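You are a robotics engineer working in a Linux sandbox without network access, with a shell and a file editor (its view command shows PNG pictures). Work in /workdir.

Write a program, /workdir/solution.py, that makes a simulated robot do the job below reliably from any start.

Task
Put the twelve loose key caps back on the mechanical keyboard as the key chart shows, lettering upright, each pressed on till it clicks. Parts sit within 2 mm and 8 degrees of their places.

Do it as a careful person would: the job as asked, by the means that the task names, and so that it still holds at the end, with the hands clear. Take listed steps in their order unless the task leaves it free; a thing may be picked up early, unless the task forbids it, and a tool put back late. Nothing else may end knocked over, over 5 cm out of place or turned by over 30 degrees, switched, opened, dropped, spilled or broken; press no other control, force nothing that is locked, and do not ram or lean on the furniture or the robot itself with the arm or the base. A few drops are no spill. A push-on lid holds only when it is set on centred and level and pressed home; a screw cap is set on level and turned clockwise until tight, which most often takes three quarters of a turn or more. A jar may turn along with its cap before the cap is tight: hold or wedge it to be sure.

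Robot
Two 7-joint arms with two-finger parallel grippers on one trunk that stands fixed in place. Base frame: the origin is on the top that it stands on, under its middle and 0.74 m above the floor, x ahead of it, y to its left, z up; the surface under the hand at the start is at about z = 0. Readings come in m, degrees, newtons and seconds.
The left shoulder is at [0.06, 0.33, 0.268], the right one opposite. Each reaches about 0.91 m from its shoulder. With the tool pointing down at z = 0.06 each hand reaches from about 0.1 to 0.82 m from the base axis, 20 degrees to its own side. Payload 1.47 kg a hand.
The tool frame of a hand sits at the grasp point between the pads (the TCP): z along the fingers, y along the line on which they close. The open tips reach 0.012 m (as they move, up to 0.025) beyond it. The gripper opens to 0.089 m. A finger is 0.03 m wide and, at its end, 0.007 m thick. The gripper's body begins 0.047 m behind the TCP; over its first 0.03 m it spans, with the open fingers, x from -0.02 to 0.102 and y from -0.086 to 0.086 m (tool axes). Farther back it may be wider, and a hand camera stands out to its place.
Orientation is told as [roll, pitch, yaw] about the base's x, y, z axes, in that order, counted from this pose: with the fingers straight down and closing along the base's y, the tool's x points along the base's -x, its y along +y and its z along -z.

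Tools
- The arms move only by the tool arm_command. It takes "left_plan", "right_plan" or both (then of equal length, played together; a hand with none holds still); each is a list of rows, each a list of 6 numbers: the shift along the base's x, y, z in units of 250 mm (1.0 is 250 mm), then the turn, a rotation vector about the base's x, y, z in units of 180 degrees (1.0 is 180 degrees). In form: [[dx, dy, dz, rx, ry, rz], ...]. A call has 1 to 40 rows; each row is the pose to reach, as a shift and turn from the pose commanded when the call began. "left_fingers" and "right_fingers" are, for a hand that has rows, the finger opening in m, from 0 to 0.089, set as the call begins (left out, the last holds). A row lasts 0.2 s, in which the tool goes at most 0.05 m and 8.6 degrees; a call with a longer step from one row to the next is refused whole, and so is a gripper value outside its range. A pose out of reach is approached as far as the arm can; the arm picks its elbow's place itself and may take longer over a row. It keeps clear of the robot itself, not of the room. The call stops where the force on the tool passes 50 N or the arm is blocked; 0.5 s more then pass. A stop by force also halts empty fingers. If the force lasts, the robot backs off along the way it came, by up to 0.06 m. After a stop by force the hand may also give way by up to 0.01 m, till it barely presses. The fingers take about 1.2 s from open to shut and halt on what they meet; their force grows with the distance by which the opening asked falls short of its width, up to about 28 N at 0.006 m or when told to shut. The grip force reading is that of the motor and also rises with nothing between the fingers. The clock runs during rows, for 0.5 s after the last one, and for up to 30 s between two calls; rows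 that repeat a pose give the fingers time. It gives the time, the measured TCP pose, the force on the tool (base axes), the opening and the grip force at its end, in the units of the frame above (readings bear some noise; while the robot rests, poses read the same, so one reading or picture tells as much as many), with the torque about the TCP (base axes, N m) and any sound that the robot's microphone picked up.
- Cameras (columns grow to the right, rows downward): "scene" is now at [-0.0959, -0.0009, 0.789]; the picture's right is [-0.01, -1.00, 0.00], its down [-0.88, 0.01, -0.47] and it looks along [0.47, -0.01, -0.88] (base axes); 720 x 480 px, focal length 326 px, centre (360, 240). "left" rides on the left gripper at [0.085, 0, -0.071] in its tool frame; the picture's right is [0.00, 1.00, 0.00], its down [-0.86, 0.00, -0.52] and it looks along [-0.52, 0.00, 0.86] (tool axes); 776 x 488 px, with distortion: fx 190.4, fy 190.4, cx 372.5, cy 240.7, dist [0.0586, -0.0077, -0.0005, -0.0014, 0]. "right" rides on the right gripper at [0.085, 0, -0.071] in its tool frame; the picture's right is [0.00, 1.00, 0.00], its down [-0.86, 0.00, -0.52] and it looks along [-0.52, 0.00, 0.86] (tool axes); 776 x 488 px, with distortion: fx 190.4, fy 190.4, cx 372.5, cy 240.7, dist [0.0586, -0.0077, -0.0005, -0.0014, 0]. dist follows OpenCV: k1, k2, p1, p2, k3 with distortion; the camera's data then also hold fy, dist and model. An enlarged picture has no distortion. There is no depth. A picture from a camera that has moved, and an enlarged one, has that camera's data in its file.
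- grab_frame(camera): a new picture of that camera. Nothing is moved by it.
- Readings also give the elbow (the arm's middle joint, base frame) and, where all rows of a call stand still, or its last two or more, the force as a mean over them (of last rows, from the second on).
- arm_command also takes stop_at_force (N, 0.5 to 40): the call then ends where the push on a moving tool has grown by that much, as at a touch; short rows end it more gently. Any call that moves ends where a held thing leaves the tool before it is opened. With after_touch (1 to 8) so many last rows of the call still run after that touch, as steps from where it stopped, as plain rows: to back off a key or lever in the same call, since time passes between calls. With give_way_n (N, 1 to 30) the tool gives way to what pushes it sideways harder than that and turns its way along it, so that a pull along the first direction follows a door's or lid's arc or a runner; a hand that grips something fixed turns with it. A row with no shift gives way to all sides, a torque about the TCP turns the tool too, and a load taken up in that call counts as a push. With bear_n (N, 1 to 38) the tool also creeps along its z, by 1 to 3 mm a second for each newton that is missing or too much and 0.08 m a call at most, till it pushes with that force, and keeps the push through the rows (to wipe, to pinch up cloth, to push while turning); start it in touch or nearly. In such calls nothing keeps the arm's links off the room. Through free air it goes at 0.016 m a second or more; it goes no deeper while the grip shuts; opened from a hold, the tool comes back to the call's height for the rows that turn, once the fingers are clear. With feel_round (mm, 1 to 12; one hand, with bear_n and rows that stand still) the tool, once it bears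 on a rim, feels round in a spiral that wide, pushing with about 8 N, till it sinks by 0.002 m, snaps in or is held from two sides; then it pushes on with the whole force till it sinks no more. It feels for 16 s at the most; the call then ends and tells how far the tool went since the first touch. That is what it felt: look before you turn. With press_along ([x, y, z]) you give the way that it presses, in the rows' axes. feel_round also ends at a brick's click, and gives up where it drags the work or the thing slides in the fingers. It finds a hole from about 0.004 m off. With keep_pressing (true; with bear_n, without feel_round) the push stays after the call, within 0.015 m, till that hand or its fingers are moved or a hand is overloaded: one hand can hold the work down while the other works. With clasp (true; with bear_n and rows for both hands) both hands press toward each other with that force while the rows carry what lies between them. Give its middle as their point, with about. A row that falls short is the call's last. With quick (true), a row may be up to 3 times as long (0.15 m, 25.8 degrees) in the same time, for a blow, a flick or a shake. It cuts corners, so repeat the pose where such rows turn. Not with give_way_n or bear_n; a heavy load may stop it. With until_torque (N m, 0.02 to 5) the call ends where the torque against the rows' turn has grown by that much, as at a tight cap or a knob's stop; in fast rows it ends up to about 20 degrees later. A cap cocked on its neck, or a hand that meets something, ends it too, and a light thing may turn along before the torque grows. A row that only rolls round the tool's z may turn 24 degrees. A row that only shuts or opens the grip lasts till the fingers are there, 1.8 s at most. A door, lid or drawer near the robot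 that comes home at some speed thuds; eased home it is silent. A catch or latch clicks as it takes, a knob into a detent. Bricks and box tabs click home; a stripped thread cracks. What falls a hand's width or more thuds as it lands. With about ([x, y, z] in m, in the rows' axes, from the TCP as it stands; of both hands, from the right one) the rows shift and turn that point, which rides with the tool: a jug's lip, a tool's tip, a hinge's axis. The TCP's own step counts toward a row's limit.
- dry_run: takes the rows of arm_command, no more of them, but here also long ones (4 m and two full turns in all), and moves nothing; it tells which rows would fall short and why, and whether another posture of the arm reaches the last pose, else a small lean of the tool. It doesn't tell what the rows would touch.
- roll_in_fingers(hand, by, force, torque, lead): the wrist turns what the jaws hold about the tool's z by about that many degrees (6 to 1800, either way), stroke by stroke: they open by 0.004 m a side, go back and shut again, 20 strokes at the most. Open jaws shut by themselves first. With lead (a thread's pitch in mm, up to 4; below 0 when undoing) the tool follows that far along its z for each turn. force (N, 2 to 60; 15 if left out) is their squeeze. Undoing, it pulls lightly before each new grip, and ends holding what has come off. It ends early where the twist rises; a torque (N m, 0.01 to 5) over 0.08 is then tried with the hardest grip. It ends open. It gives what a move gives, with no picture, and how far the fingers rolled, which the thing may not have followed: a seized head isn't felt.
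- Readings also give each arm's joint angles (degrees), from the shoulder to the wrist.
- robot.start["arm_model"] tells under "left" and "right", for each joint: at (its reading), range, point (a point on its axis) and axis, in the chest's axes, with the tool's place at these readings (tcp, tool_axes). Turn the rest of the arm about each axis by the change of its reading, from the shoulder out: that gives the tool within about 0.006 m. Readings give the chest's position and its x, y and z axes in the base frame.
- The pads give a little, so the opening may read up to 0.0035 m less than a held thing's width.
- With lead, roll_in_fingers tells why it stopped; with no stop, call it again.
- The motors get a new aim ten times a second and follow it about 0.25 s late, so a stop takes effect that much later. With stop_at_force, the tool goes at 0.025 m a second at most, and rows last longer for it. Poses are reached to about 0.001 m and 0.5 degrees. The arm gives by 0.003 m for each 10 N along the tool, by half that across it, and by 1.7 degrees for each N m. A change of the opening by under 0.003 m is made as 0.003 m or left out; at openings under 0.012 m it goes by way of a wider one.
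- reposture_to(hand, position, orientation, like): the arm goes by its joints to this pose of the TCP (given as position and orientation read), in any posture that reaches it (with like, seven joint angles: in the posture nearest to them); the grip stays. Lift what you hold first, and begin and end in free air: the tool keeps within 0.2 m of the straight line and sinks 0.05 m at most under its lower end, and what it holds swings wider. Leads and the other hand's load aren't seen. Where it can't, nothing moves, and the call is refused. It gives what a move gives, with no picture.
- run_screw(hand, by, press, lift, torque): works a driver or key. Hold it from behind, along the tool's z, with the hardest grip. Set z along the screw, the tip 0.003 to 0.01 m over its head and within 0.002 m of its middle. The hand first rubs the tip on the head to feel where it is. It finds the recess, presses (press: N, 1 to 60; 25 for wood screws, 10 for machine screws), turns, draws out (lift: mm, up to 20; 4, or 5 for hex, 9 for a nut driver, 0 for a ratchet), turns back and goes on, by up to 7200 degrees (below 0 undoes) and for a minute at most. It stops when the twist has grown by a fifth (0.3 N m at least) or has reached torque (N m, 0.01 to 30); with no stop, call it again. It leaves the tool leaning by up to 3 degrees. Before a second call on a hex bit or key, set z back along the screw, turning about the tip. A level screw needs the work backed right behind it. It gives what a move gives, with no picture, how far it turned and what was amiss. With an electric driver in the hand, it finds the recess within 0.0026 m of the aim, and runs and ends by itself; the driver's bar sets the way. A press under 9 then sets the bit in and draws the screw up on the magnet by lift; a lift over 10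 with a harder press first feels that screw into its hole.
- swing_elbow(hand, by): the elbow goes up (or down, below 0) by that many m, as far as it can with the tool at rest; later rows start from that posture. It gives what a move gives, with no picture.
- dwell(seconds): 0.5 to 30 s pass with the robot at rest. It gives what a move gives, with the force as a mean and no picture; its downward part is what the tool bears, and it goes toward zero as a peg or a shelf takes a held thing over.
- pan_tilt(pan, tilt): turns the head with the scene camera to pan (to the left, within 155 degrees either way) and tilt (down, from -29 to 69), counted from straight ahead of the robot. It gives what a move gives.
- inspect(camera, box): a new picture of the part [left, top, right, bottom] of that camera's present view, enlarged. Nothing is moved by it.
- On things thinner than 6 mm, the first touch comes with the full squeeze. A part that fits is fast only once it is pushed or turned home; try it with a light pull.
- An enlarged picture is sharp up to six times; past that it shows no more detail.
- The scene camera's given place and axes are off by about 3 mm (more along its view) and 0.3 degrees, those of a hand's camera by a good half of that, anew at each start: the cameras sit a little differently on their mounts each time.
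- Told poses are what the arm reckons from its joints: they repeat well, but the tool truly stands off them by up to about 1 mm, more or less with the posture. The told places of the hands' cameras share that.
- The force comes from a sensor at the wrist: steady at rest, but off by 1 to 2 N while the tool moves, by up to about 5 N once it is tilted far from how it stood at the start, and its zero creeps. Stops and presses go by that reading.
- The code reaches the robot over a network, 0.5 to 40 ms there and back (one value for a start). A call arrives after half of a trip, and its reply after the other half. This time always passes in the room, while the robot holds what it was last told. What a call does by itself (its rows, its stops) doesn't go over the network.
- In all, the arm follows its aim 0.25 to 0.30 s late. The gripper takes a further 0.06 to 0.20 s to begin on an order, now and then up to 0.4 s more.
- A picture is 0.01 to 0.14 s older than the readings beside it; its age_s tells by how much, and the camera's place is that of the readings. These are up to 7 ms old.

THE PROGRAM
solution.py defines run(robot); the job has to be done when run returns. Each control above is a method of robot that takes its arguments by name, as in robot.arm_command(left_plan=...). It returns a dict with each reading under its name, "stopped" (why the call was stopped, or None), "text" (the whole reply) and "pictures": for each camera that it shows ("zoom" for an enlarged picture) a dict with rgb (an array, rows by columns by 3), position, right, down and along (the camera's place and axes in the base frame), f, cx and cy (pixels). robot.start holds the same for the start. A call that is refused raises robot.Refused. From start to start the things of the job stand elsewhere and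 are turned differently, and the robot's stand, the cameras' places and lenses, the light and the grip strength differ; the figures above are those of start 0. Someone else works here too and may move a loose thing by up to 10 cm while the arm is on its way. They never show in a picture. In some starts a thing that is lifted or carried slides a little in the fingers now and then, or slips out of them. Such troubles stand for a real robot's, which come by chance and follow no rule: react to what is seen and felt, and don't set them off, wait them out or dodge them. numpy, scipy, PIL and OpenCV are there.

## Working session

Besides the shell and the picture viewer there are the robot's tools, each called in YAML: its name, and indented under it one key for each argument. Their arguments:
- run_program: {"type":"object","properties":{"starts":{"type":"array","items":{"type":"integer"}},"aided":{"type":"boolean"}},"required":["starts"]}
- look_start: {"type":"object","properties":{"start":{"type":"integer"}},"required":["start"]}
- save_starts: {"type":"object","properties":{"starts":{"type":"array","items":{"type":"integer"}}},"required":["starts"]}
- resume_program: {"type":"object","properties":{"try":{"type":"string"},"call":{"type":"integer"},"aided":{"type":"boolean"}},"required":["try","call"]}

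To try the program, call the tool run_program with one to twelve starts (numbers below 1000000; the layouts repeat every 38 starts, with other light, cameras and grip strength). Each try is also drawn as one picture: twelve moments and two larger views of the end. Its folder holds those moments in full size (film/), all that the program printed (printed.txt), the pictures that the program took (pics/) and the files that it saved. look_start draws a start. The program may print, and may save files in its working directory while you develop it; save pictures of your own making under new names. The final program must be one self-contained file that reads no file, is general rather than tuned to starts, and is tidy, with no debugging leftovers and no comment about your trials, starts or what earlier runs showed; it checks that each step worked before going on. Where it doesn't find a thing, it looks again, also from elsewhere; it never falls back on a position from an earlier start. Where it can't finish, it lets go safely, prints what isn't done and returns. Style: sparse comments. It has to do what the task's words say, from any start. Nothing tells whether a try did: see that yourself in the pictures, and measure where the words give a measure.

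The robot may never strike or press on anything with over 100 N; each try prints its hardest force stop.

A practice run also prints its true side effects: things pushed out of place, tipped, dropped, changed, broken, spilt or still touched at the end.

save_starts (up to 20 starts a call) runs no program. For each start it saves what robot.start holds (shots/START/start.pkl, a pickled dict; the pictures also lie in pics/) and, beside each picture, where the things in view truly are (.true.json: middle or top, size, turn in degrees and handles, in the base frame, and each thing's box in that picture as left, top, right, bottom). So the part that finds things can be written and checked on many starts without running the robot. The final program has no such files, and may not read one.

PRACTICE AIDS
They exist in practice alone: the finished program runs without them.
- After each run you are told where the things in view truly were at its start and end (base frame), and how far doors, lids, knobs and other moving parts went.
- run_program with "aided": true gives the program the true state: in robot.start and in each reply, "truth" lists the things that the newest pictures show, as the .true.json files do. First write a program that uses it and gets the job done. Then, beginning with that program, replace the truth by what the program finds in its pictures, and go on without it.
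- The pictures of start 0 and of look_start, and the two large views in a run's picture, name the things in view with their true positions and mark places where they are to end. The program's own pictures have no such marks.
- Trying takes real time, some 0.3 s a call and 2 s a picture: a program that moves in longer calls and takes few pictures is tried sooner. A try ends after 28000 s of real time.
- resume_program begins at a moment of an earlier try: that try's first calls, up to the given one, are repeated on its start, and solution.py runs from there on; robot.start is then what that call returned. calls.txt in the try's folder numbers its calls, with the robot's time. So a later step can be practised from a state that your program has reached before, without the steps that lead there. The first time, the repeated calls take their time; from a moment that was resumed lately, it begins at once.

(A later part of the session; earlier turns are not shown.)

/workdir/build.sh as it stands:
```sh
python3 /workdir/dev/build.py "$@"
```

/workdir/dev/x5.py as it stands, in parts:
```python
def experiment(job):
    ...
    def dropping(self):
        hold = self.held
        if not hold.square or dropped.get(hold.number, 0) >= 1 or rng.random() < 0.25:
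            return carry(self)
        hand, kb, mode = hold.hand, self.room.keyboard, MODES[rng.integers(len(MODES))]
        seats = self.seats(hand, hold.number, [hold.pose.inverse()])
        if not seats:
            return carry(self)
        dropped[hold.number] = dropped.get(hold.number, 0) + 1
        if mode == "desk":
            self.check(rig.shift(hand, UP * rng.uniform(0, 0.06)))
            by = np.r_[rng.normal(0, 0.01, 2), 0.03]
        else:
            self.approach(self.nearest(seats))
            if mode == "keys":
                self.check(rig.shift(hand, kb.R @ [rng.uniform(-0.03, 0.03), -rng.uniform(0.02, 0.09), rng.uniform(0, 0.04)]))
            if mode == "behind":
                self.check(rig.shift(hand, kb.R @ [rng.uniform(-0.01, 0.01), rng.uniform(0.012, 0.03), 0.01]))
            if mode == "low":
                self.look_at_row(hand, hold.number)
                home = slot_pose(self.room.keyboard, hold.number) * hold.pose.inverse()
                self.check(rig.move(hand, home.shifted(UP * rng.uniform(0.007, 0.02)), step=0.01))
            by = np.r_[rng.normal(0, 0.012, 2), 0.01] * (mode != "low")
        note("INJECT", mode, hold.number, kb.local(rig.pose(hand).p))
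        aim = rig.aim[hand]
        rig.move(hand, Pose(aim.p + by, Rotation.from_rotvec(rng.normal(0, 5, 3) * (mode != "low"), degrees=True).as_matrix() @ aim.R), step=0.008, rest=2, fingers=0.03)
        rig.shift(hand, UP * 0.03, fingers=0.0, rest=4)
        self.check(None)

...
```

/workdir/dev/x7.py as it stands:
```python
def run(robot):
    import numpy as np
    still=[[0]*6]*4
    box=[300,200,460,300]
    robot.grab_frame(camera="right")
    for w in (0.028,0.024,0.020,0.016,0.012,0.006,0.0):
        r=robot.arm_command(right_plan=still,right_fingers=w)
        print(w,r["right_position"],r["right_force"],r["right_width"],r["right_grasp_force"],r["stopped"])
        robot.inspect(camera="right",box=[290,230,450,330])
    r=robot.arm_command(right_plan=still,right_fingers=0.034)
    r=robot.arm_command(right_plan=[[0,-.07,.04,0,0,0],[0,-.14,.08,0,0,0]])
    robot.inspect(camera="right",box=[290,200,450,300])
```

run_program:
  starts: [190,202,168,173,174,175,181,185]

```text
start 190: the program ran to its end; ended at 172 s after 172 calls; force stops 0; side effects: none; picture: runs/062_start190/film.png
truly, at the start (base frame, m): key cap middle [0.181, 0.348, 0.006], turned -142.0 degrees; key cap middle [0.151, 0.257, 0.006], turned -92.0 degrees; key cap middle [0.126, -0.268, 0.006], turned 178.0 degrees; key cap middle [0.033, -0.155, 0.006], turned -111.0 degrees; key cap middle [0.052, -0.219, 0.006], turned 22.0 degrees; key cap middle [0.29, 0.37, 0.006], turned 106.0 degrees; key cap middle [0.124, -0.208, 0.006], turned 115.0 degrees; key cap middle [0.002, 0.161, 0.006], turned -6.0 degrees; key cap middle [-0.054, 0.267, 0.006], turned -69.0 degrees; key cap middle [0.224, 0.314, 0.006], turned 15.0 degrees; key cap middle [0.284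, -0.261, 0.006], turned 7.0 degrees; key cap middle [0.287, 0.03, 0.006], turned -62.0 degrees; key chart middle [0.432, 0.037, 0.089], turned -95.0 degrees; colour ink cartridge middle [0.221, 0.749, 0.11], turned -90.0 degrees; black ink cartridge middle [0.221, 0.776, 0.11], turned -90.0 degrees; inkjet printer middle [0.24, 0.76, 0.063], turned -90.0 degrees
truly, at the end (base frame, m): key cap middle [0.181, 0.348, 0.006], turned -142.0 degrees; key cap middle [0.151, 0.257, 0.006], turned -92.0 degrees; key cap middle [0.126, -0.268, 0.006], turned 178.0 degrees; key cap middle [0.033, -0.155, 0.006], turned -111.0 degrees; key cap middle [0.052, -0.219, 0.006], turned 22.0 degrees; key cap middle [0.29, 0.37, 0.006], turned 106.0 degrees; key cap middle [0.124, -0.208, 0.006], turned 115.0 degrees; key cap middle [0.002, 0.161, 0.006], turned -6.0 degrees; key cap middle [-0.054, 0.267, 0.006], turned -69.0 degrees; key cap middle [0.224, 0.314, 0.006], turned 15.0 degrees; key cap middle [0.284, -0.261, 0.006], turned 7.0 degrees; key cap middle [0.287, 0.03, 0.006], turned -62.0 degrees
PICK None 0.58 [0.15  0.259 0.   ]
Not done: F1, F2, F3, F4, F5, F6, F7, F8, F9, F10, F11, F12 not on the keyboard.

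start 202: the program ran to its end; ended at 245 s after 243 calls; force stops 0; side effects: none; picture: runs/062_start202/film.png
truly, at the start (base frame, m): key cap middle [0.355, 0.291, 0.006], turned 114.0 degrees; key cap middle [0.309, 0.185, 0.006], turned -86.0 degrees; key cap middle [0.22, -0.471, 0.006], turned 170.0 degrees; key cap middle [0.17, -0.303, 0.006], turned -2.0 degrees; key cap middle [0.105, -0.255, 0.006], turned 58.0 degrees; key cap middle [0.43, 0.188, 0.006], turned 123.0 degrees; key cap middle [0.231, -0.302, 0.006], turned -135.0 degrees; key cap middle [0.113, -0.092, 0.006], turned -161.0 degrees; key cap middle [-0.032, 0.274, 0.006], turned -86.0 degrees; key cap middle [0.288, 0.235, 0.006], turned -146.0 degrees; key cap middle [0.313, -0.364, 0.006], turned -25.0 degrees; key cap middle [0.281, -0.308, 0.006], turned 147.0 degrees; key chart middle [0.475, -0.125, 0.089], turned -96.0 degrees; mechanical keyboard middle [0.23, -0.05, 0.018], turned -90.0 degrees
truly, at the end (base frame, m): key cap middle [0.355, 0.291, 0.006], turned 114.0 degrees; key cap middle [0.309, 0.185, 0.006], turned -86.0 degrees; key cap middle [0.22, -0.471, 0.006], turned 170.0 degrees; key cap middle [0.17, -0.303, 0.006], turned -2.0 degrees; key cap middle [0.105, -0.255, 0.006], turned 58.0 degrees; key cap middle [0.43, 0.188, 0.006], turned 123.0 degrees; key cap middle [0.21, -0.368, 0.006], turned -132.0 degrees; key cap middle [0.113, -0.092, 0.006], turned -161.0 degrees; key cap middle [-0.032, 0.274, 0.006], turned -86.0 degrees; key cap middle [0.288, 0.235, 0.006], turned -146.0 degrees; key cap middle [0.313, -0.364, 0.006], turned -25.0 degrees; key cap middle [0.281, -0.308, 0.006], turned 147.0 degrees
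PICK None 0.7 [ 0.22  -0.475  0.   ]
PICK None 0.7 [ 0.229 -0.31   0.   ]
PICK None 0.68 [ 0.114 -0.092  0.   ]
Not done: F1, F2, F3, F4, F5, F6, F7, F8, F9, F10, F11, F12 not on the keyboard.

start 168: the program ran to its end; ended at 155 s after 165 calls; force stops 0; side effects: none; picture: runs/062_start168/film.png
truly, at the start (base frame, m): key cap middle [0.165, -0.076, 0.006], turned 159.0 degrees; key cap middle [0.388, -0.214, 0.006], turned 37.0 degrees; key cap middle [0.471, -0.66, 0.006], turned 118.0 degrees; key cap middle [0.161, -0.61, 0.006], turned 119.0 degrees; key cap middle [0.17, -0.416, 0.006], turned -105.0 degrees; key cap middle [0.292, -0.188, 0.006], turned -164.0 degrees; key cap middle [0.31, -0.629, 0.006], turned 1.0 degrees; key cap middle [0.195, -0.168, 0.006], turned -150.0 degrees; key cap middle [0.119, -0.106, 0.006], turned 80.0 degrees; key cap middle [0.379, -0.113, 0.006], turned 67.0 degrees; key cap middle [0.363, -0.623, 0.006], turned -169.0 degrees; key cap middle [0.411, -0.536, 0.006], turned -77.0 degrees; colour ink cartridge middle [0.321, 0.299, 0.11], turned -90.0 degrees; key chart middle [0.538, -0.41, 0.089], turned -97.0 degrees; black ink cartridge middle [0.321, 0.326, 0.11], turned -90.0 degrees; clogged print head middle [0.316, 0.31, 0.095], turned -90.0 degrees
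truly, at the end (base frame, m): key cap middle [0.165, -0.076, 0.006], turned 159.0 degrees; key cap middle [0.388, -0.214, 0.006], turned 37.0 degrees; key cap middle [0.471, -0.66, 0.006], turned 118.0 degrees; key cap middle [0.161, -0.61, 0.006], turned 119.0 degrees; key cap middle [0.17, -0.416, 0.006], turned -105.0 degrees; key cap middle [0.292, -0.188, 0.006], turned -164.0 degrees; key cap middle [0.31, -0.629, 0.006], turned 1.0 degrees; key cap middle [0.195, -0.168, 0.006], turned -150.0 degrees; key cap middle [0.119, -0.106, 0.006], turned 80.0 degrees; key cap middle [0.379, -0.113, 0.006], turned 67.0 degrees; key cap middle [0.363, -0.623, 0.006], turned -169.0 degrees; key cap middle [0.411, -0.536, 0.006], turned -77.0 degrees
Not done: F1, F2, F3, F4, F5, F6, F7, F8, F9, F10, F11, F12 not on the keyboard.

start 173: the program ran to its end; ended at 139 s after 154 calls; force stops 0; side effects: none; picture: runs/062_start173/film.png
truly, at the start (base frame, m): key cap middle [0.195, -0.104, 0.006], turned -123.0 degrees; key cap middle [0.295, -0.089, 0.006], turned -33.0 degrees; key cap middle [0.13, -0.575, 0.006], turned 120.0 degrees; key cap middle [0.117, -0.666, 0.006], turned -83.0 degrees; key cap middle [0.008, -0.432, 0.006], turned 89.0 degrees; key cap middle [0.293, 0.018, 0.006], turned 160.0 degrees; key cap middle [0.195, -0.568, 0.006], turned -38.0 degrees; key cap middle [0.243, -0.063, 0.006], turned 17.0 degrees; key cap middle [0.093, 0.048, 0.006], turned -8.0 degrees; key cap middle [0.341, -0.369, 0.006], turned 7.0 degrees; key cap middle [0.272, -0.653, 0.006], turned -32.0 degrees; key cap middle [0.333, -0.478, 0.006], turned 154.0 degrees; key chart middle [0.5, -0.263, 0.089], turned -102.0 degrees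; mechanical keyboard middle [0.23, -0.35, 0.018], turned -90.0 degrees; colour ink cartridge middle [0.271, 0.349, 0.11], turned -90.0 degrees
truly, at the end (base frame, m): key cap middle [0.195, -0.104, 0.006], turned -123.0 degrees; key cap middle [0.295, -0.089, 0.006], turned -33.0 degrees; key cap middle [0.13, -0.575, 0.006], turned 120.0 degrees; key cap middle [0.117, -0.666, 0.006], turned -83.0 degrees; key cap middle [0.008, -0.432, 0.006], turned 89.0 degrees; key cap middle [0.293, 0.018, 0.006], turned 160.0 degrees; key cap middle [0.195, -0.568, 0.006], turned -38.0 degrees; key cap middle [0.243, -0.063, 0.006], turned 17.0 degrees; key cap middle [0.093, 0.048, 0.006], turned -8.0 degrees; key cap middle [0.341, -0.369, 0.006], turned 7.0 degrees; key cap middle [0.272, -0.653, 0.006], turned -32.0 degrees; key cap middle [0.333, -0.478, 0.006], turned 154.0 degrees
Not done: F1, F2, F3, F4, F5, F6, F7, F8, F9, F10, F11, F12 not on the keyboard.

start 174: the program ran to its end; ended at 104 s after 130 calls; force stops 0; side effects: none; picture: runs/062_start174/film.png
truly, at the start (base frame, m): key cap middle [0.292, -0.038, 0.006], turned 178.0 degrees; key cap middle [0.363, -0.044, 0.006], turned 147.0 degrees; key cap middle [0.236, -0.642, 0.006], turned 28.0 degrees; key cap middle [0.08, -0.565, 0.006], turned 41.0 degrees; key cap middle [0.217, -0.52, 0.006], turned 75.0 degrees; key cap middle [0.305, 0.038, 0.006], turned -24.0 degrees; key cap middle [0.329, -0.567, 0.006], turned -136.0 degrees; key cap middle [0.16, -0.281, 0.006], turned 15.0 degrees; key cap middle [0.383, -0.167, 0.006], turned 100.0 degrees; key cap middle [0.374, -0.643, 0.006], turned 74.0 degrees; key cap middle [0.391, -0.317, 0.006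], turned 64.0 degrees; key chart middle [0.511, -0.368, 0.089], turned -94.0 degrees; mechanical keyboard middle [0.28, -0.3, 0.018], turned -90.0 degrees
truly, at the end (base frame, m): key cap middle [0.292, -0.038, 0.006], turned 178.0 degrees; key cap middle [0.363, -0.044, 0.006], turned 147.0 degrees; key cap middle [0.236, -0.642, 0.006], turned 28.0 degrees; key cap middle [0.08, -0.565, 0.006], turned 41.0 degrees; key cap middle [0.217, -0.52, 0.006], turned 75.0 degrees; key cap middle [0.305, 0.038, 0.006], turned -24.0 degrees; key cap middle [0.329, -0.567, 0.006], turned -136.0 degrees; key cap middle [0.16, -0.281, 0.006], turned 15.0 degrees; key cap middle [0.09, -0.007, 0.006], turned -101.0 degrees; key cap middle [0.383, -0.167, 0.006], turned 100.0 degrees; key cap middle [0.374, -0.643, 0.006], turned 74.0 degrees; key cap middle [0.391, -0.317, 0.006], turned 64.0 degrees
Not done: F1, F2, F3, F4, F5, F6, F7, F8, F9, F10, F11, F12 not on the keyboard.

start 175: the program ran to its end; ended at 93 s after 103 calls; force stops 0; side effects: none; picture: runs/062_start175/film.png
truly, at the start (base frame, m): key cap middle [0.15, 0.261, 0.006], turned -145.0 degrees; key cap middle [0.36, 0.115, 0.006], turned -87.0 degrees; key cap middle [0.268, -0.262, 0.006], turned -9.0 degrees; key cap middle [0.189, -0.373, 0.006], turned -76.0 degrees; key cap middle [-0.013, -0.138, 0.006], turned 23.0 degrees; key cap middle [0.361, 0.223, 0.006], turned -82.0 degrees; key cap middle [0.31, -0.344, 0.006], turned -49.0 degrees; key cap middle [0.112, -0.014, 0.006], turned 104.0 degrees; key cap middle [0.125, 0.208, 0.006], turned 179.0 degrees; key cap middle [0.353, 0.02, 0.006], turned 40.0 degrees; key cap middle [0.366, -0.215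, 0.006], turned 99.0 degrees; key chart middle [0.473, -0.038, 0.089], turned -88.0 degrees; mechanical keyboard middle [0.23, -0.05, 0.018], turned -90.0 degrees
truly, at the end (base frame, m): key cap middle [0.15, 0.261, 0.006], turned -145.0 degrees; key cap middle [0.36, 0.115, 0.006], turned -87.0 degrees; key cap middle [0.268, -0.262, 0.006], turned -9.0 degrees; key cap middle [0.189, -0.373, 0.006], turned -76.0 degrees; key cap middle [-0.013, -0.138, 0.006], turned 23.0 degrees; key cap middle [0.361, 0.223, 0.006], turned -82.0 degrees; key cap middle [0.31, -0.344, 0.006], turned -49.0 degrees; key cap middle [0.112, -0.014, 0.006], turned 104.0 degrees; key cap middle [0.125, 0.208, 0.006], turned 179.0 degrees; key cap middle [0.353, 0.02, 0.006], turned 40.0 degrees; key cap middle [0.21, -0.451, 0.006], turned 85.0 degrees; key cap middle [0.366, -0.215, 0.006], turned 99.0 degrees
Not done: F1, F2, F3, F4, F5, F6, F7, F8, F9, F10, F11, F12 not on the keyboard.

start 181: the program ran to its end; ended at 94 s after 101 calls; force stops 0; side effects: none; picture: runs/062_start181/film.png
truly, at the start (base frame, m): key cap middle [0.247, -0.034, 0.006], turned 49.0 degrees; key cap middle [0.349, -0.102, 0.006], turned -83.0 degrees; key cap middle [0.298, -0.725, 0.006], turned 162.0 degrees; key cap middle [0.166, -0.674, 0.006], turned -67.0 degrees; key cap middle [0.148, -0.587, 0.006], turned 31.0 degrees; key cap middle [0.332, -0.004, 0.006], turned -78.0 degrees; key cap middle [0.092, -0.644, 0.006], turned 146.0 degrees; key cap middle [0.076, -0.114, 0.006], turned -167.0 degrees; key cap middle [0.137, 0.041, 0.006], turned 179.0 degrees; key cap middle [0.338, -0.293, 0.006], turned -138.0 degrees; key cap middle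 [0.241, -0.646, 0.006], turned -35.0 degrees; key cap middle [0.241, -0.572, 0.006], turned 114.0 degrees; key chart middle [0.508, -0.377, 0.089], turned -88.0 degrees
truly, at the end (base frame, m): key cap middle [0.247, -0.034, 0.006], turned 49.0 degrees; key cap middle [0.349, -0.102, 0.006], turned -83.0 degrees; key cap middle [0.298, -0.725, 0.006], turned 162.0 degrees; key cap middle [0.166, -0.674, 0.006], turned -67.0 degrees; key cap middle [0.148, -0.587, 0.006], turned 31.0 degrees; key cap middle [0.332, -0.004, 0.006], turned -78.0 degrees; key cap middle [0.092, -0.644, 0.006], turned 146.0 degrees; key cap middle [0.076, -0.114, 0.006], turned -167.0 degrees; key cap middle [0.137, 0.041, 0.006], turned 179.0 degrees; key cap middle [0.338, -0.293, 0.006], turned -138.0 degrees; key cap middle [0.241, -0.646, 0.006], turned -35.0 degrees; key cap middle [0.241, -0.572, 0.006], turned 114.0 degrees
Not done: F1, F2, F3, F4, F5, F6, F7, F8, F9, F10, F11, F12 not on the keyboard.

start 185: the program ran to its end; ended at 106 s after 112 calls; force stops 0; side effects: none; picture: runs/062_start185/film.png
truly, at the start (base frame, m): key cap middle [0.303, 0.304, 0.006], turned -70.0 degrees; key cap middle [0.231, 0.324, 0.006], turned -149.0 degrees; key cap middle [0.244, -0.367, 0.006], turned 84.0 degrees; key cap middle [0.238, -0.229, 0.006], turned -57.0 degrees; key cap middle [0.068, 0.075, 0.006], turned 107.0 degrees; key cap middle [0.232, 0.468, 0.006], turned -76.0 degrees; key cap middle [0.103, -0.054, 0.006], turned 139.0 degrees; key cap middle [0.007, 0.099, 0.006], turned 46.0 degrees; key cap middle [0.358, 0.11, 0.006], turned 161.0 degrees; key cap middle [0.341, -0.249, 0.006], turned -131.0 degrees; key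 cap middle [0.359, 0.028, 0.006], turned -72.0 degrees; key chart middle [0.482, 0.069, 0.089], turned -90.0 degrees; mechanical keyboard middle [0.23, 0.05, 0.018], turned -90.0 degrees
truly, at the end (base frame, m): key cap middle [0.303, 0.304, 0.006], turned -70.0 degrees; key cap middle [0.231, 0.324, 0.006], turned -149.0 degrees; key cap middle [0.244, -0.367, 0.006], turned 84.0 degrees; key cap middle [0.238, -0.229, 0.006], turned -57.0 degrees; key cap middle [0.068, 0.075, 0.006], turned 107.0 degrees; key cap middle [0.232, 0.468, 0.006], turned -76.0 degrees; key cap middle [0.103, -0.054, 0.006], turned 139.0 degrees; key cap middle [0.007, 0.099, 0.006], turned 46.0 degrees; key cap middle [0.129, 0.394, 0.006], turned -173.0 degrees; key cap middle [0.358, 0.11, 0.006], turned 161.0 degrees; key cap middle [0.341, -0.249, 0.006], turned -131.0 degrees; key cap middle [0.359, 0.028, 0.006], turned -72.0 degrees
PICK None 0.7 [0.357 0.109 0.   ]
Not done: F1, F2, F3, F4, F5, F6, F7, F8, F9, F10, F11, F12 not on the keyboard.
```

```bash
cd /workdir && sed 's/MODES = .*/MODES = ["slot", "behind", "keys", "desk", "desk", "low"]/; s/rng.random() < 0.25/rng.random() < 0.5/' dev/x5.py > dev/x7.py && sh build.sh exp=x7.py
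```

```text
2138 lines
```

run_program:
  starts: [100,101,102,103,104,105,106,107,108,109]

```text
start 100: the program ran to its end; ended at 791 s after 699 calls; force stops 0; side effects: none; picture: runs/063_start100/film.png
truly, at the start (base frame, m): key cap middle [0.211, 0.283, 0.006], turned -28.0 degrees; key cap middle [0.185, 0.166, 0.006], turned -85.0 degrees; key cap middle [0.24, -0.269, 0.006], turned 35.0 degrees; key cap middle [0.059, -0.218, 0.006], turned -33.0 degrees; key cap middle [0.12, -0.192, 0.006], turned 15.0 degrees; key cap middle [0.337, 0.329, 0.006], turned -114.0 degrees; key cap middle [0.331, -0.275, 0.006], turned -179.0 degrees; key cap middle [0.101, -0.086, 0.006], turned -17.0 degrees; key cap middle [0.156, 0.251, 0.006], turned -165.0 degrees; key cap middle [0.333, 0.11, 0.006], turned 4.0 degrees; key cap middle [0.273, -0.358, 0.006], turned 160.0 degrees; key cap middle [0.334, -0.132, 0.006], turned 124.0 degrees; key chart middle [0.492, -0.04, 0.089], turned -81.0 degrees; mechanical keyboard middle [0.23, -0.05, 0.018], turned -90.0 degrees
truly, at the end (base frame, m): key cap middle [0.285, 0.076, 0.03], turned -90.0 degrees; key cap middle [0.285, 0.057, 0.03], turned -90.0 degrees; key cap middle [0.285, 0.038, 0.03], turned -90.0 degrees; key cap middle [0.285, 0.019, 0.03], turned -90.0 degrees; key cap middle [0.285, -0.01, 0.03], turned -90.0 degrees; key cap middle [0.285, -0.029, 0.03], turned -90.0 degrees; key cap middle [0.285, -0.048, 0.03], turned -90.0 degrees; key cap middle [0.285, -0.067, 0.03], turned -90.0 degrees; key cap middle [0.285, -0.095, 0.03], turned -90.0 degrees; key cap middle [0.285, -0.114, 0.03], turned -90.0 degrees; key cap middle [0.285, -0.133, 0.03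], turned -90.0 degrees; key cap middle [0.285, -0.152, 0.03], turned -90.0 degrees
TROUBLE a cap slipped out of the fingers
TROUBLE a cap slipped out of the fingers
TROUBLE a cap slipped out of the fingers
All twelve caps are on.

start 101: the program ran to its end; ended at 895 s after 794 calls; force stops 0; side effects: none; picture: runs/063_start101/film.png
truly, at the start (base frame, m): key cap middle [0.186, 0.372, 0.006], turned -158.0 degrees; key cap middle [0.152, 0.313, 0.006], turned -17.0 degrees; key cap middle [0.103, -0.189, 0.006], turned -33.0 degrees; key cap middle [0.256, -0.262, 0.006], turned -92.0 degrees; key cap middle [0.12, -0.093, 0.006], turned 54.0 degrees; key cap middle [0.297, 0.284, 0.006], turned 80.0 degrees; key cap middle [0.245, -0.17, 0.006], turned -30.0 degrees; key cap middle [0.12, 0.065, 0.006], turned 120.0 degrees; key cap middle [0.232, 0.279, 0.006], turned 100.0 degrees; key cap middle [0.36, 0.294, 0.006], turned 77.0 degrees; key cap middle [0.415, -0.313, 0.006], turned -42.0 degrees; key cap middle [0.35, 0.041, 0.006], turned -88.0 degrees; key chart middle [0.468, 0.132, 0.089], turned -88.0 degrees; mechanical keyboard middle [0.23, 0.05, 0.018], turned -90.0 degrees
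truly, at the end (base frame, m): key cap middle [0.285, 0.176, 0.03], turned -90.0 degrees; key cap middle [0.285, 0.157, 0.03], turned -90.0 degrees; key cap middle [0.285, 0.138, 0.03], turned -90.0 degrees; key cap middle [0.285, 0.119, 0.03], turned -90.0 degrees; key cap middle [0.285, 0.09, 0.03], turned -90.0 degrees; key cap middle [0.285, 0.071, 0.03], turned -90.0 degrees; key cap middle [0.285, 0.052, 0.03], turned -90.0 degrees; key cap middle [0.285, 0.033, 0.03], turned -90.0 degrees; key cap middle [0.285, 0.005, 0.03], turned -90.0 degrees; key cap middle [0.285, -0.015, 0.03], turned -90.0 degrees; key cap middle [0.285, -0.034, 0.03], turned -90.0 degrees; key cap middle [0.285, -0.053, 0.03], turned -89.0 degrees
TROUBLE a cap slipped out of the fingers
TROUBLE a cap slipped out of the fingers
TROUBLE a cap slipped out of the fingers
TROUBLE a cap slipped out of the fingers
TROUBLE a cap slipped out of the fingers
All twelve caps are on.

start 102: the program ran to its end; ended at 768 s after 723 calls; force stops 0; side effects: none; picture: runs/063_start102/film.png
truly, at the start (base frame, m): key cap middle [0.315, -0.017, 0.006], turned 6.0 degrees; key cap middle [0.232, -0.065, 0.006], turned -40.0 degrees; key cap middle [0.191, -0.597, 0.006], turned -115.0 degrees; key cap middle [0.139, -0.571, 0.006], turned 57.0 degrees; key cap middle [0.135, -0.26, 0.006], turned 20.0 degrees; key cap middle [0.256, 0.019, 0.006], turned -102.0 degrees; key cap middle [0.381, -0.569, 0.006], turned -5.0 degrees; key cap middle [0.111, -0.115, 0.006], turned -21.0 degrees; key cap middle [0.124, -0.054, 0.006], turned -153.0 degrees; key cap middle [0.414, -0.204, 0.006], turned -95.0 degrees; key cap middle [0.213, -0.732, 0.006], turned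 170.0 degrees; key cap middle [0.32, -0.519, 0.006], turned -46.0 degrees; key chart middle [0.561, -0.291, 0.089], turned -103.0 degrees; mechanical keyboard middle [0.28, -0.3, 0.018], turned -90.0 degrees
truly, at the end (base frame, m): key cap middle [0.335, -0.174, 0.03], turned -90.0 degrees; key cap middle [0.335, -0.193, 0.03], turned -90.0 degrees; key cap middle [0.335, -0.212, 0.03], turned -90.0 degrees; key cap middle [0.335, -0.231, 0.03], turned -90.0 degrees; key cap middle [0.335, -0.26, 0.03], turned -90.0 degrees; key cap middle [0.335, -0.279, 0.03], turned -90.0 degrees; key cap middle [0.335, -0.298, 0.03], turned -90.0 degrees; key cap middle [0.335, -0.317, 0.03], turned -90.0 degrees; key cap middle [0.335, -0.345, 0.03], turned -90.0 degrees; key cap middle [0.335, -0.365, 0.03], turned -90.0 degrees; key cap middle [0.335, -0.384, 0.03], turned -90.0 degrees; key cap middle [0.335, -0.403, 0.03], turned -90.0 degrees
TROUBLE a cap slipped out of the fingers
TROUBLE a cap slipped out of the fingers
TROUBLE a cap slipped out of the fingers
TROUBLE a cap slipped out of the fingers
TROUBLE a cap slipped out of the fingers
All twelve caps are on.

start 103: the program ran to its end; ended at 1251 s after 1128 calls; force stops 0; side effects: none; picture: runs/063_start103/film.png
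truly, at the start (base frame, m): key cap middle [0.222, 0.144, 0.006], turned -48.0 degrees; key cap middle [0.126, -0.083, 0.006], turned -34.0 degrees; key cap middle [0.137, -0.525, 0.006], turned 41.0 degrees; key cap middle [0.092, -0.44, 0.006], turned 164.0 degrees; key cap middle [0.354, -0.035, 0.006], turned 93.0 degrees; key cap middle [0.267, -0.474, 0.006], turned -97.0 degrees; key cap middle [0.062, -0.242, 0.006], turned -117.0 degrees; key cap middle [0.355, -0.246, 0.006], turned 24.0 degrees; key cap middle [0.472, -0.539, 0.006], turned -55.0 degrees; key cap middle [0.334, -0.325, 0.006], turned -63.0 degrees; key chart middle [0.486, -0.159, 0.089], turned -93.0 degrees; mechanical keyboard middle [0.23, -0.25, 0.018], turned -90.0 degrees
truly, at the end (base frame, m): key cap middle [0.284, -0.123, 0.03], turned -90.0 degrees; key cap middle [0.285, -0.142, 0.03], turned -90.0 degrees; key cap middle [0.285, -0.161, 0.03], turned -90.0 degrees; key cap middle [0.285, -0.18, 0.03], turned -90.0 degrees; key cap middle [0.285, -0.208, 0.03], turned -89.0 degrees; key cap middle [0.285, -0.227, 0.03], turned -90.0 degrees; key cap middle [0.285, -0.246, 0.03], turned -90.0 degrees; key cap middle [0.285, -0.265, 0.03], turned -90.0 degrees; key cap middle [0.285, -0.294, 0.03], turned -90.0 degrees; key cap middle [0.285, -0.313, 0.03], turned -90.0 degrees; key cap middle [0.285, -0.332, 0.03], turned -88.0 degrees; key cap middle [0.285, -0.351, 0.03], turned -90.0 degrees
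TROUBLE a cap slipped out of the fingers
TROUBLE a cap slipped out of the fingers
TROUBLE a cap slipped out of the fingers
TROUBLE no cap is between the fingers
TROUBLE a cap slipped out of the fingers
TROUBLE a cap slipped out of the fingers
TROUBLE a cap slipped out of the fingers
TROUBLE a cap slipped out of the fingers
TROUBLE a cap slipped out of the fingers
All twelve caps are on.

start 104: the program ran to its end; ended at 1075 s after 976 calls; force stops 3, the hardest at 50 N; side effects: none; picture: runs/063_start104/film.png
truly, at the start (base frame, m): key cap middle [0.303, 0.29, 0.006], turned -27.0 degrees; key cap middle [0.251, 0.185, 0.006], turned 52.0 degrees; key cap middle [0.222, -0.312, 0.006], turned 147.0 degrees; key cap middle [0.265, -0.36, 0.006], turned 165.0 degrees; key cap middle [0.091, -0.158, 0.006], turned -76.0 degrees; key cap middle [0.309, 0.205, 0.006], turned -69.0 degrees; key cap middle [0.173, -0.292, 0.006], turned -84.0 degrees; key cap middle [0.019, 0.205, 0.006], turned -70.0 degrees; key cap middle [0.35, -0.049, 0.006], turned 4.0 degrees; key cap middle [0.339, -0.343, 0.006], turned -41.0 degrees; key cap middle [0.351, -0.218, 0.006], turned 149.0 degrees; key chart middle [0.498, 0.024, 0.089], turned -90.0 degrees; mechanical keyboard middle [0.23, -0.05, 0.018], turned -90.0 degrees
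truly, at the end (base frame, m): key cap middle [0.284, 0.076, 0.03], turned -90.0 degrees; key cap middle [0.284, 0.057, 0.03], turned -90.0 degrees; key cap middle [0.284, 0.038, 0.03], turned -89.0 degrees; key cap middle [0.284, 0.019, 0.03], turned -86.0 degrees; key cap middle [0.284, -0.009, 0.03], turned -90.0 degrees; key cap middle [0.284, -0.028, 0.03], turned -90.0 degrees; key cap middle [0.284, -0.047, 0.03], turned -90.0 degrees; key cap middle [0.284, -0.066, 0.03], turned -89.0 degrees; key cap middle [0.285, -0.095, 0.03], turned -90.0 degrees; key cap middle [0.285, -0.114, 0.03], turned -90.0 degrees; key cap middle [0.285, -0.133, 0.03], turned -90.0 degrees; key cap middle [0.285, -0.152, 0.03], turned -90.0 degrees
TROUBLE stopped in row 1 (right hand): the force on the tool passed its limit at 50 N (t
TROUBLE a cap slipped out of the fingers
TROUBLE stopped in row 1 (right hand): the force on the tool passed its limit at 50 N (t
TROUBLE a cap slipped out of the fingers
TROUBLE a cap slipped out of the fingers
TROUBLE a cap slipped out of the fingers
TROUBLE a cap slipped out of the fingers
TROUBLE stopped in row 1 (left hand): the force on the tool passed its limit at 50 N (th
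TROUBLE a cap slipped out of the fingers
TROUBLE a cap slipped out of the fingers
TROUBLE a cap slipped out of the fingers
All twelve caps are on.

start 105: the program ran to its end; ended at 523 s after 508 calls; force stops 0; side effects: none; picture: runs/063_start105/film.png
truly, at the start (base frame, m): key cap middle [0.247, -0.033, 0.006], turned 49.0 degrees; key cap middle [0.349, -0.102, 0.006], turned -83.0 degrees; key cap middle [0.298, -0.725, 0.006], turned 162.0 degrees; key cap middle [0.166, -0.674, 0.006], turned -67.0 degrees; key cap middle [0.149, -0.587, 0.006], turned 31.0 degrees; key cap middle [0.332, -0.004, 0.006], turned -78.0 degrees; key cap middle [0.093, -0.644, 0.006], turned 146.0 degrees; key cap middle [0.076, -0.114, 0.006], turned -167.0 degrees; key cap middle [0.137, 0.041, 0.006], turned 179.0 degrees; key cap middle [0.338, -0.293, 0.006], turned -137.0 degrees; key cap middle [0.241, -0.646, 0.006], turned -35.0 degrees; key cap middle [0.241, -0.572, 0.006], turned 114.0 degrees
truly, at the end (base frame, m): key cap middle [0.284, -0.223, 0.03], turned -90.0 degrees; key cap middle [0.284, -0.242, 0.03], turned -90.0 degrees; key cap middle [0.284, -0.262, 0.03], turned -90.0 degrees; key cap middle [0.285, -0.281, 0.03], turned -90.0 degrees; key cap middle [0.285, -0.309, 0.03], turned -90.0 degrees; key cap middle [0.285, -0.328, 0.03], turned -90.0 degrees; key cap middle [0.285, -0.347, 0.03], turned -90.0 degrees; key cap middle [0.285, -0.366, 0.03], turned -90.0 degrees; key cap middle [0.285, -0.395, 0.03], turned -90.0 degrees; key cap middle [0.285, -0.414, 0.03], turned -89.0 degrees; key cap middle [0.285, -0.433, 0.03], turned -90.0 degrees; key cap middle [0.285, -0.452, 0.03], turned -90.0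 degrees
TROUBLE a cap slipped out of the fingers
All twelve caps are on.

start 106: the program ran to its end; ended at 887 s after 840 calls; force stops 0; side effects: none; picture: runs/063_start106/film.png
truly, at the start (base frame, m): key cap middle [0.345, -0.1, 0.006], turned -174.0 degrees; key cap middle [0.282, -0.155, 0.006], turned 29.0 degrees; key cap middle [0.245, -0.67, 0.006], turned -162.0 degrees; key cap middle [0.187, -0.667, 0.006], turned 112.0 degrees; key cap middle [0.152, -0.337, 0.006], turned 140.0 degrees; key cap middle [0.318, 0.021, 0.006], turned 150.0 degrees; key cap middle [0.16, -0.586, 0.006], turned -81.0 degrees; key cap middle [0.098, -0.249, 0.006], turned 74.0 degrees; key cap middle [0.162, -0.071, 0.006], turned 94.0 degrees; key cap middle [0.459, -0.112, 0.006], turned 26.0 degrees; key cap middle [0.401, -0.666, 0.006], turned 154.0 degrees; key cap middle [0.391, -0.604, 0.006], turned 172.0 degrees; colour ink cartridge middle [0.321, 0.299, 0.11], turned -90.0 degrees; black ink cartridge middle [0.321, 0.326, 0.11], turned -90.0 degrees; clogged print head middle [0.316, 0.31, 0.095], turned -90.0 degrees
truly, at the end (base frame, m): key cap middle [0.335, -0.274, 0.03], turned -90.0 degrees; key cap middle [0.335, -0.293, 0.03], turned -90.0 degrees; key cap middle [0.335, -0.312, 0.03], turned -89.0 degrees; key cap middle [0.335, -0.331, 0.03], turned -90.0 degrees; key cap middle [0.335, -0.359, 0.03], turned -90.0 degrees; key cap middle [0.335, -0.378, 0.03], turned -90.0 degrees; key cap middle [0.335, -0.397, 0.03], turned -90.0 degrees; key cap middle [0.335, -0.417, 0.03], turned -90.0 degrees; key cap middle [0.335, -0.445, 0.03], turned -90.0 degrees; key cap middle [0.335, -0.464, 0.03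], turned -90.0 degrees; key cap middle [0.335, -0.483, 0.03], turned -90.0 degrees; key cap middle [0.335, -0.502, 0.03], turned -90.0 degrees
TROUBLE a cap slipped out of the fingers
TROUBLE a cap slipped out of the fingers
TROUBLE a cap slipped out of the fingers
TROUBLE a cap slipped out of the fingers
TROUBLE a cap slipped out of the fingers
All twelve caps are on.

start 107: the program ran to its end; ended at 1131 s after 1000 calls; force stops 0; side effects: none; picture: runs/063_start107/film.png
truly, at the start (base frame, m): key cap middle [0.235, -0.029, 0.006], turned 11.0 degrees; key cap middle [0.279, -0.033, 0.006], turned 4.0 degrees; key cap middle [0.136, -0.66, 0.006], turned 27.0 degrees; key cap middle [0.291, -0.665, 0.006], turned 82.0 degrees; key cap middle [0.103, -0.469, 0.006], turned 81.0 degrees; key cap middle [0.385, -0.022, 0.006], turned -149.0 degrees; key cap middle [0.179, -0.561, 0.006], turned -104.0 degrees; key cap middle [0.136, -0.175, 0.006], turned 107.0 degrees; key cap middle [0.113, -0.056, 0.006], turned 32.0 degrees; key cap middle [0.388, -0.171, 0.006], turned -6.0 degrees; key cap middle [0.335, -0.562, 0.006], turned 120.0 degrees; key cap middle [0.28, -0.569, 0.006], turned 18.0 degrees; key chart middle [0.556, -0.257, 0.089], turned -81.0 degrees; mechanical keyboard middle [0.28, -0.3, 0.018], turned -90.0 degrees
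truly, at the end (base frame, m): key cap middle [0.335, -0.174, 0.03], turned -96.0 degrees; key cap middle [0.335, -0.194, 0.03], turned -89.0 degrees; key cap middle [0.335, -0.213, 0.03], turned -90.0 degrees; key cap middle [0.335, -0.232, 0.03], turned -90.0 degrees; key cap middle [0.335, -0.26, 0.03], turned -90.0 degrees; key cap middle [0.335, -0.279, 0.03], turned -90.0 degrees; key cap middle [0.335, -0.298, 0.03], turned -90.0 degrees; key cap middle [0.335, -0.317, 0.03], turned -90.0 degrees; key cap middle [0.335, -0.346, 0.03], turned -91.0 degrees; key cap middle [0.335, -0.365, 0.03], turned -90.0 degrees; key cap middle [0.335, -0.384, 0.03], turned -90.0 degrees; key cap middle [0.335, -0.403, 0.03], turned -90.0 degrees
TROUBLE a cap slipped out of the fingers
TROUBLE a cap slipped out of the fingers
TROUBLE a cap slipped out of the fingers
TROUBLE a cap slipped out of the fingers
TROUBLE a cap slipped out of the fingers
TROUBLE a cap slipped out of the fingers
TROUBLE a cap slipped out of the fingers
TROUBLE a cap slipped out of the fingers
TROUBLE a cap slipped out of the fingers
All twelve caps are on.

start 108: the program ran to its end; ended at 795 s after 707 calls; force stops 0; side effects: none; picture: runs/063_start108/film.png
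truly, at the start (base frame, m): key cap middle [0.235, 0.286, 0.006], turned 137.0 degrees; key cap middle [0.302, 0.235, 0.006], turned 76.0 degrees; key cap middle [0.244, -0.336, 0.006], turned -102.0 degrees; key cap middle [0.187, -0.278, 0.006], turned -153.0 degrees; key cap middle [0.047, -0.206, 0.006], turned -171.0 degrees; key cap middle [0.376, 0.304, 0.006], turned -9.0 degrees; key cap middle [0.193, -0.238, 0.006], turned -7.0 degrees; key cap middle [0.068, 0.039, 0.006], turned -42.0 degrees; key cap middle [0.178, 0.309, 0.006], turned 81.0 degrees; key cap middle [0.253, 0.232, 0.006], turned 150.0 degrees; key cap middle [0.244, -0.225, 0.006], turned 142.0 degrees; key cap middle [0.344, 0.001, 0.006], turned 19.0 degrees; key chart middle [0.478, -0.05, 0.089], turned -82.0 degrees; mechanical keyboard middle [0.23, 0.0, 0.018], turned -90.0 degrees
truly, at the end (base frame, m): key cap middle [0.285, 0.126, 0.03], turned -90.0 degrees; key cap middle [0.285, 0.107, 0.03], turned -90.0 degrees; key cap middle [0.285, 0.088, 0.03], turned -90.0 degrees; key cap middle [0.285, 0.069, 0.03], turned -91.0 degrees; key cap middle [0.285, 0.041, 0.03], turned -90.0 degrees; key cap middle [0.285, 0.022, 0.03], turned -90.0 degrees; key cap middle [0.285, 0.003, 0.03], turned -90.0 degrees; key cap middle [0.285, -0.016, 0.03], turned -90.0 degrees; key cap middle [0.285, -0.045, 0.03], turned -90.0 degrees; key cap middle [0.285, -0.064, 0.03], turned -90.0 degrees; key cap middle [0.285, -0.083, 0.03], turned -90.0 degrees; key cap middle [0.285, -0.102, 0.03], turned -90.0 degrees
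TROUBLE a cap slipped out of the fingers
TROUBLE a cap slipped out of the fingers
TROUBLE a cap slipped out of the fingers
TROUBLE a cap slipped out of the fingers
All twelve caps are on.

start 109: the program ran to its end; ended at 830 s after 747 calls; force stops 0; side effects: none; picture: runs/063_start109/film.png
truly, at the start (base frame, m): key cap middle [0.303, 0.304, 0.006], turned -70.0 degrees; key cap middle [0.231, 0.324, 0.006], turned -149.0 degrees; key cap middle [0.244, -0.367, 0.006], turned 84.0 degrees; key cap middle [0.238, -0.229, 0.006], turned -57.0 degrees; key cap middle [0.068, 0.075, 0.006], turned 107.0 degrees; key cap middle [0.232, 0.468, 0.006], turned -76.0 degrees; key cap middle [0.103, -0.054, 0.006], turned 139.0 degrees; key cap middle [0.007, 0.099, 0.006], turned 46.0 degrees; key cap middle [0.129, 0.394, 0.006], turned -173.0 degrees; key cap middle [0.358, 0.11, 0.006], turned 161.0 degrees; key cap middle [0.341, -0.249, 0.006], turned -131.0 degrees; key cap middle [0.359, 0.028, 0.006], turned -72.0 degrees; key chart middle [0.482, 0.069, 0.089], turned -90.0 degrees; mechanical keyboard middle [0.23, 0.05, 0.018], turned -90.0 degrees
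truly, at the end (base frame, m): key cap middle [0.285, 0.177, 0.03], turned -90.0 degrees; key cap middle [0.285, 0.158, 0.03], turned -89.0 degrees; key cap middle [0.285, 0.138, 0.03], turned -90.0 degrees; key cap middle [0.285, 0.119, 0.03], turned -90.0 degrees; key cap middle [0.285, 0.091, 0.03], turned -90.0 degrees; key cap middle [0.285, 0.072, 0.03], turned -90.0 degrees; key cap middle [0.285, 0.053, 0.03], turned -90.0 degrees; key cap middle [0.285, 0.034, 0.03], turned -90.0 degrees; key cap middle [0.285, 0.005, 0.03], turned -90.0 degrees; key cap middle [0.285, -0.014, 0.03], turned -90.0 degrees; key cap middle [0.285, -0.033, 0.03], turned -90.0 degrees; key cap middle [0.285, -0.052, 0.03], turned -90.0 degrees
TROUBLE a cap slipped out of the fingers
TROUBLE a cap slipped out of the fingers
TROUBLE a cap slipped out of the fingers
TROUBLE a cap slipped out of the fingers
TROUBLE no cap is between the fingers
TROUBLE the left hand does not reach
All twelve caps are on.
```

```bash
cd /workdir && grep -v "^     " runs/063_start104/notes.txt | grep -B6 "force on the tool" | cut -c1-260; grep -B2 -A2 "passed its limit" runs/063_start104/moves.txt | cut -c1-220; echo ======; grep -n -E "INJECT|on slot 1 |seat 1 |fish|F1 " runs/063_start107/notes.txt
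```

```text
  keyboard 0.81 [232.6 -50.7] -90.1 0.82 [230.1 -49.7] -89.8 0.81 [230.2 -48.5] -90.0
survey [ 0.2302 -0.0497  0.    ] -90.0444 True [(1, 0.98), (2, 0.98), (3, 1.0), (4, 0.97), (5, 1.0), (6, 0.98), (7, 1.0), (8, 1.0), (9, 1.0), (10, 0.96), (11, 0.96), (12, 0.95)]
@ 23 t 12.3
F12 0 [ 0.3545 -0.2188  0.    ] 149 0 0 0 0.005 0.03 False right [ 20. -11.  -0. 159.  -0.  32.  51.] 0
  travel right 1 1 off 1.3 t 19.1
  examine 12 0.981 0.152 [-3.3  0.9 -0. ] -0.1
TROUBLE stopped in row 1 (right hand): the force on the tool passed its limit at 50 N (the readings are from after the stop); the commanded pose is now the measured one
--
  travel right 1 1 off 2.0 t 99.4
  examine 2 0.981 0.130 [0.3 0.4 0. ] -0.4
@ 100 t 99.4
F2 0 [0.2303 0.2004 0.    ] -30 0 0 0 0.0 0.03 False right [ 46.  31.  30. 106. -20.  48. -64.] 0
  travel right 1 1 off 1.9 t 100.8
  examine 2 0.980 0.125 [-0.1 -0.   0. ] 0.1
TROUBLE stopped in row 1 (right hand): the force on the tool passed its limit at 50 N (the readings are from after the stop); the commanded pose is now the measured one
--
  travel left 2 3 off 0.8 t 393.1
  outline 101 0.84 [-1.6 -1.4  0. ] 115
@ 385 t 393.1
FNone 101 [ 0.3232 -0.1595  0.    ] 115 90 0 -30 0 0.034 False left [ 39.  30.  25. 107. -17.  47.  68.] 38
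  travel left 1 1 off 1.0 t 395.5
  outline 101 0.9 [ 0.1  0.3 -0. ] 110
TROUBLE stopped in row 1 (left hand): the force on the tool passed its limit at 50 N (the readings are from after the stop); the commanded pose is now the measured one
32 25.3 arm r [  0.   0. -20.] at [ 0.355  -0.2204  0.0298] [  0.1  -0.1 149. ] F [ 0.  -0.2  0. ] w 0.0304 [ 19  -3   2 161   0  23  51]  
33 26.3 arm r [ 0.5 -0.1  0.7] at [ 0.3553 -0.2205  0.0307] [ -0.2   0.4 148.5] F [-0.1  0.  -0.1] w 0.0304 [ 19  -4   2 161   0  22  52]  
34 27.4 arm r [0. 0. 0.] at [ 0.3553 -0.2205  0.0306] [ -0.2   0.4 148.5] F [0.  0.2 0.2] w 0.016 [ 19  -4   2 161   0  22  52]  stopped in row 1 (right hand): the force on the tool passed its limit at 50 N (the readings
35 28.6 arm r [0. 0. 0.] at [ 0.3552 -0.2205  0.0306] [ -0.2   0.4 148.5] F [ 0.   0.1 -0.1] w 0.024 [ 19  -4   2 161   0  22  52]  
36 30.8 arm r [-0.4  0.  40. ] at [ 0.3545 -0.2203  0.0706] [ -0.2   0.4 148.4] F [-0.1  0.2 -0.2] w 0.024 [ 19 -12   2 160   0  32  52]  
--
106 103.2 arm r [-0.2 -0.4 -0.2] at [0.2303 0.2001 0.0509] [  0.    0.  -30.4] F [-0.4 -0.2 -0.1] w 0.0304 [ 45  34  30 107 -23  46 -62]  
107 105.0 arm r [  0.   0. -20.] at [0.2302 0.2002 0.0308] [  0.    0.  -30.4] F [-0.4  0.  -0.1] w 0.0304 [ 46  36  29 107 -25  44 -61]  
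108 106.0 arm r [0. 0. 0.] at [0.2301 0.2    0.0306] [ -0.1   0.  -30.4] F [-0.7 -0.1  0.2] w 0.016 [ 46  36  29 107 -25  44 -61]  stopped in row 1 (right hand): the force on the tool passed its limit at 50 N (the readin
109 107.2 arm r [0. 0. 0.] at [0.2301 0.2    0.0306] [ -0.1   0.  -30.4] F [-0.6 -0.2  0.1] w 0.024 [ 46  36  29 107 -25  44 -61]  
110 109.4 arm r [ 0.   0.1 40. ] at [0.2299 0.2006 0.071 ] [  0.    0.1 -30.4] F [-0.6 -0.2 -0.1] w 0.024 [ 44  32  32 106 -22  48 -63]  
--
393 400.9 arm l [ 0.2 -0.6  0.4] at [ 0.3231 -0.1597  0.0304] [ -0.1  -0.2 169.8] F [0.4 0.  0. ] w 0.0339 [ 39  35  25 107 -21  43  65]  
394 401.9 arm l [0.2 0.5 0.1] at [ 0.323  -0.1585  0.0313] [ -0.1  -0.2 169.8] F [ 0.7 -0.1  0.1] w 0.0339 [ 39  35  25 107 -21  43  65]  
395 403.1 arm l [0. 0. 0.] at [ 0.3241 -0.1587  0.0314] [ -0.2  -0.2 170.3] F [ 0.4 -0.1  0.2] w 0.0115 [ 39  35  25 107 -20  43  66]  stopped in row 1 (left hand): the force on the tool passed its limit at 50 N (the rea
396 404.5 arm l [0. 0. 0.] at [ 0.3241 -0.1587  0.0314] [ -0.2  -0.2 170.3] F [ 0.5  0.2 -0.1] w 0.024 [ 39  35  25 107 -20  43  66]  
397 406.7 arm l [ 0.1 -0.2 40. ] at [ 0.3242 -0.1585  0.0712] [ -0.2  -0.2 170.3] F [ 0.2  0.  -0.1] w 0.024 [ 38  30  27 106 -18  48  64]  
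======
20:INJECT low 2 [-0.108   0.0575  0.073 ]
33:fish [-0.106  0.055  0.029] left 0.038 [-0.106   0.055   0.0302] [ -0.  -0. -90.] 32 32
51:F1 0 [ 0.2339 -0.0289  0.    ] 12 180 0 0 -0.005 0.03 False left [ 33.   3.  32. 143.  -3.  34.  79.] 0
58:INJECT slot 1 [-0.1309  0.0545  0.0957]
71:fish [-0.128  0.053  0.025] left 0.029 [-0.13    0.053   0.0302] [  0.   0. 180.] 299 299
74:  on slot 1 0.988 [-0.2 -0.5  0. ] -5.9
75:  on slot 1 0.988 [-0.1 -0.6  0. ] -5.9
86:  on slot 1 0.981 [0.1 0.2 0. ] -5.4
116:INJECT desk 12 [ 0.2713 -0.0053  0.081 ]
167:INJECT desk 11 [0.0645 0.13   0.1058]
204:INJECT behind 10 [0.0668 0.0841 0.1053]
255:INJECT behind 7 [0.0106 0.0787 0.1043]
304:INJECT desk 3 [ 0.3592 -0.1406  0.1301]
371:INJECT keys 5 [-0.0559  0.0292  0.1317]
501:INJECT desk 9 [-0.2575 -0.117   0.1133]
```

```bash
cd /workdir && grep -H "passed its limit" runs/0[3-6]*/moves.txt | sed -E 's/(runs\/[^/]*)\/moves.txt:([0-9]+) [0-9.]+ (arm|rep) (.) (\[[^]]*\])?.* w ([0-9.]+).*limit at ([0-9]+) N.*/\1 \2 \3 \5 w \6 \7 N/' | tail -40; grep -H "passed its limit" runs/05[5-9]*/printed.txt | cut -c1-150; grep -h "gripped" runs/063_start104/notes.txt | head -5; sed -n 32,36p runs/063_start104/calls.txt | cut -c1-400
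```

```text
runs/042_start72 483 arm [0. 0. 0.] w 0.0 105 N
runs/042_start72 506 rep  w 0.034 143 N
runs/050_start88 187 arm [-0.4  0.6 -1.5] w 0.0164 67 N
runs/063_start104 34 arm [0. 0. 0.] w 0.016 50 N
runs/063_start104 108 arm [0. 0. 0.] w 0.016 50 N
runs/063_start104 395 arm [0. 0. 0.] w 0.0115 50 N
runs/058_start190/printed.txt:stopped (right hand): the force on the tool passed its limit at 141 N (the readings are from after the stop); the comman
runs/058_start202/printed.txt:stopped (left hand): the force on the tool passed its limit at 182 N (the readings are from after the stop); the command
runs/058_start202/printed.txt:stopped (right hand): the force on the tool passed its limit at 153 N (the readings are from after the stop); the comman
runs/059_start202/printed.txt:stopped (left hand): the force on the tool passed its limit at 152 N (the readings are from after the stop); the command
  gripped 0.016 28.2 [ 0.  -0.2 -0.2] False
  gripped 0.0173 27.7 [ 0.   0.  -0.1] False
  gripped 0.0157 27.9 [-0.2  0.2  0.9] False
  gripped 0.016 28.3 [-0.3 -0.3  0.2] False
  gripped 0.0157 27.8 [0.7 0.3 0.1] False
32 25.3 s arm_command
33 26.3 s arm_command
34 27.4 s arm_command
35 28.6 s arm_command
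36 30.8 s arm_command
```

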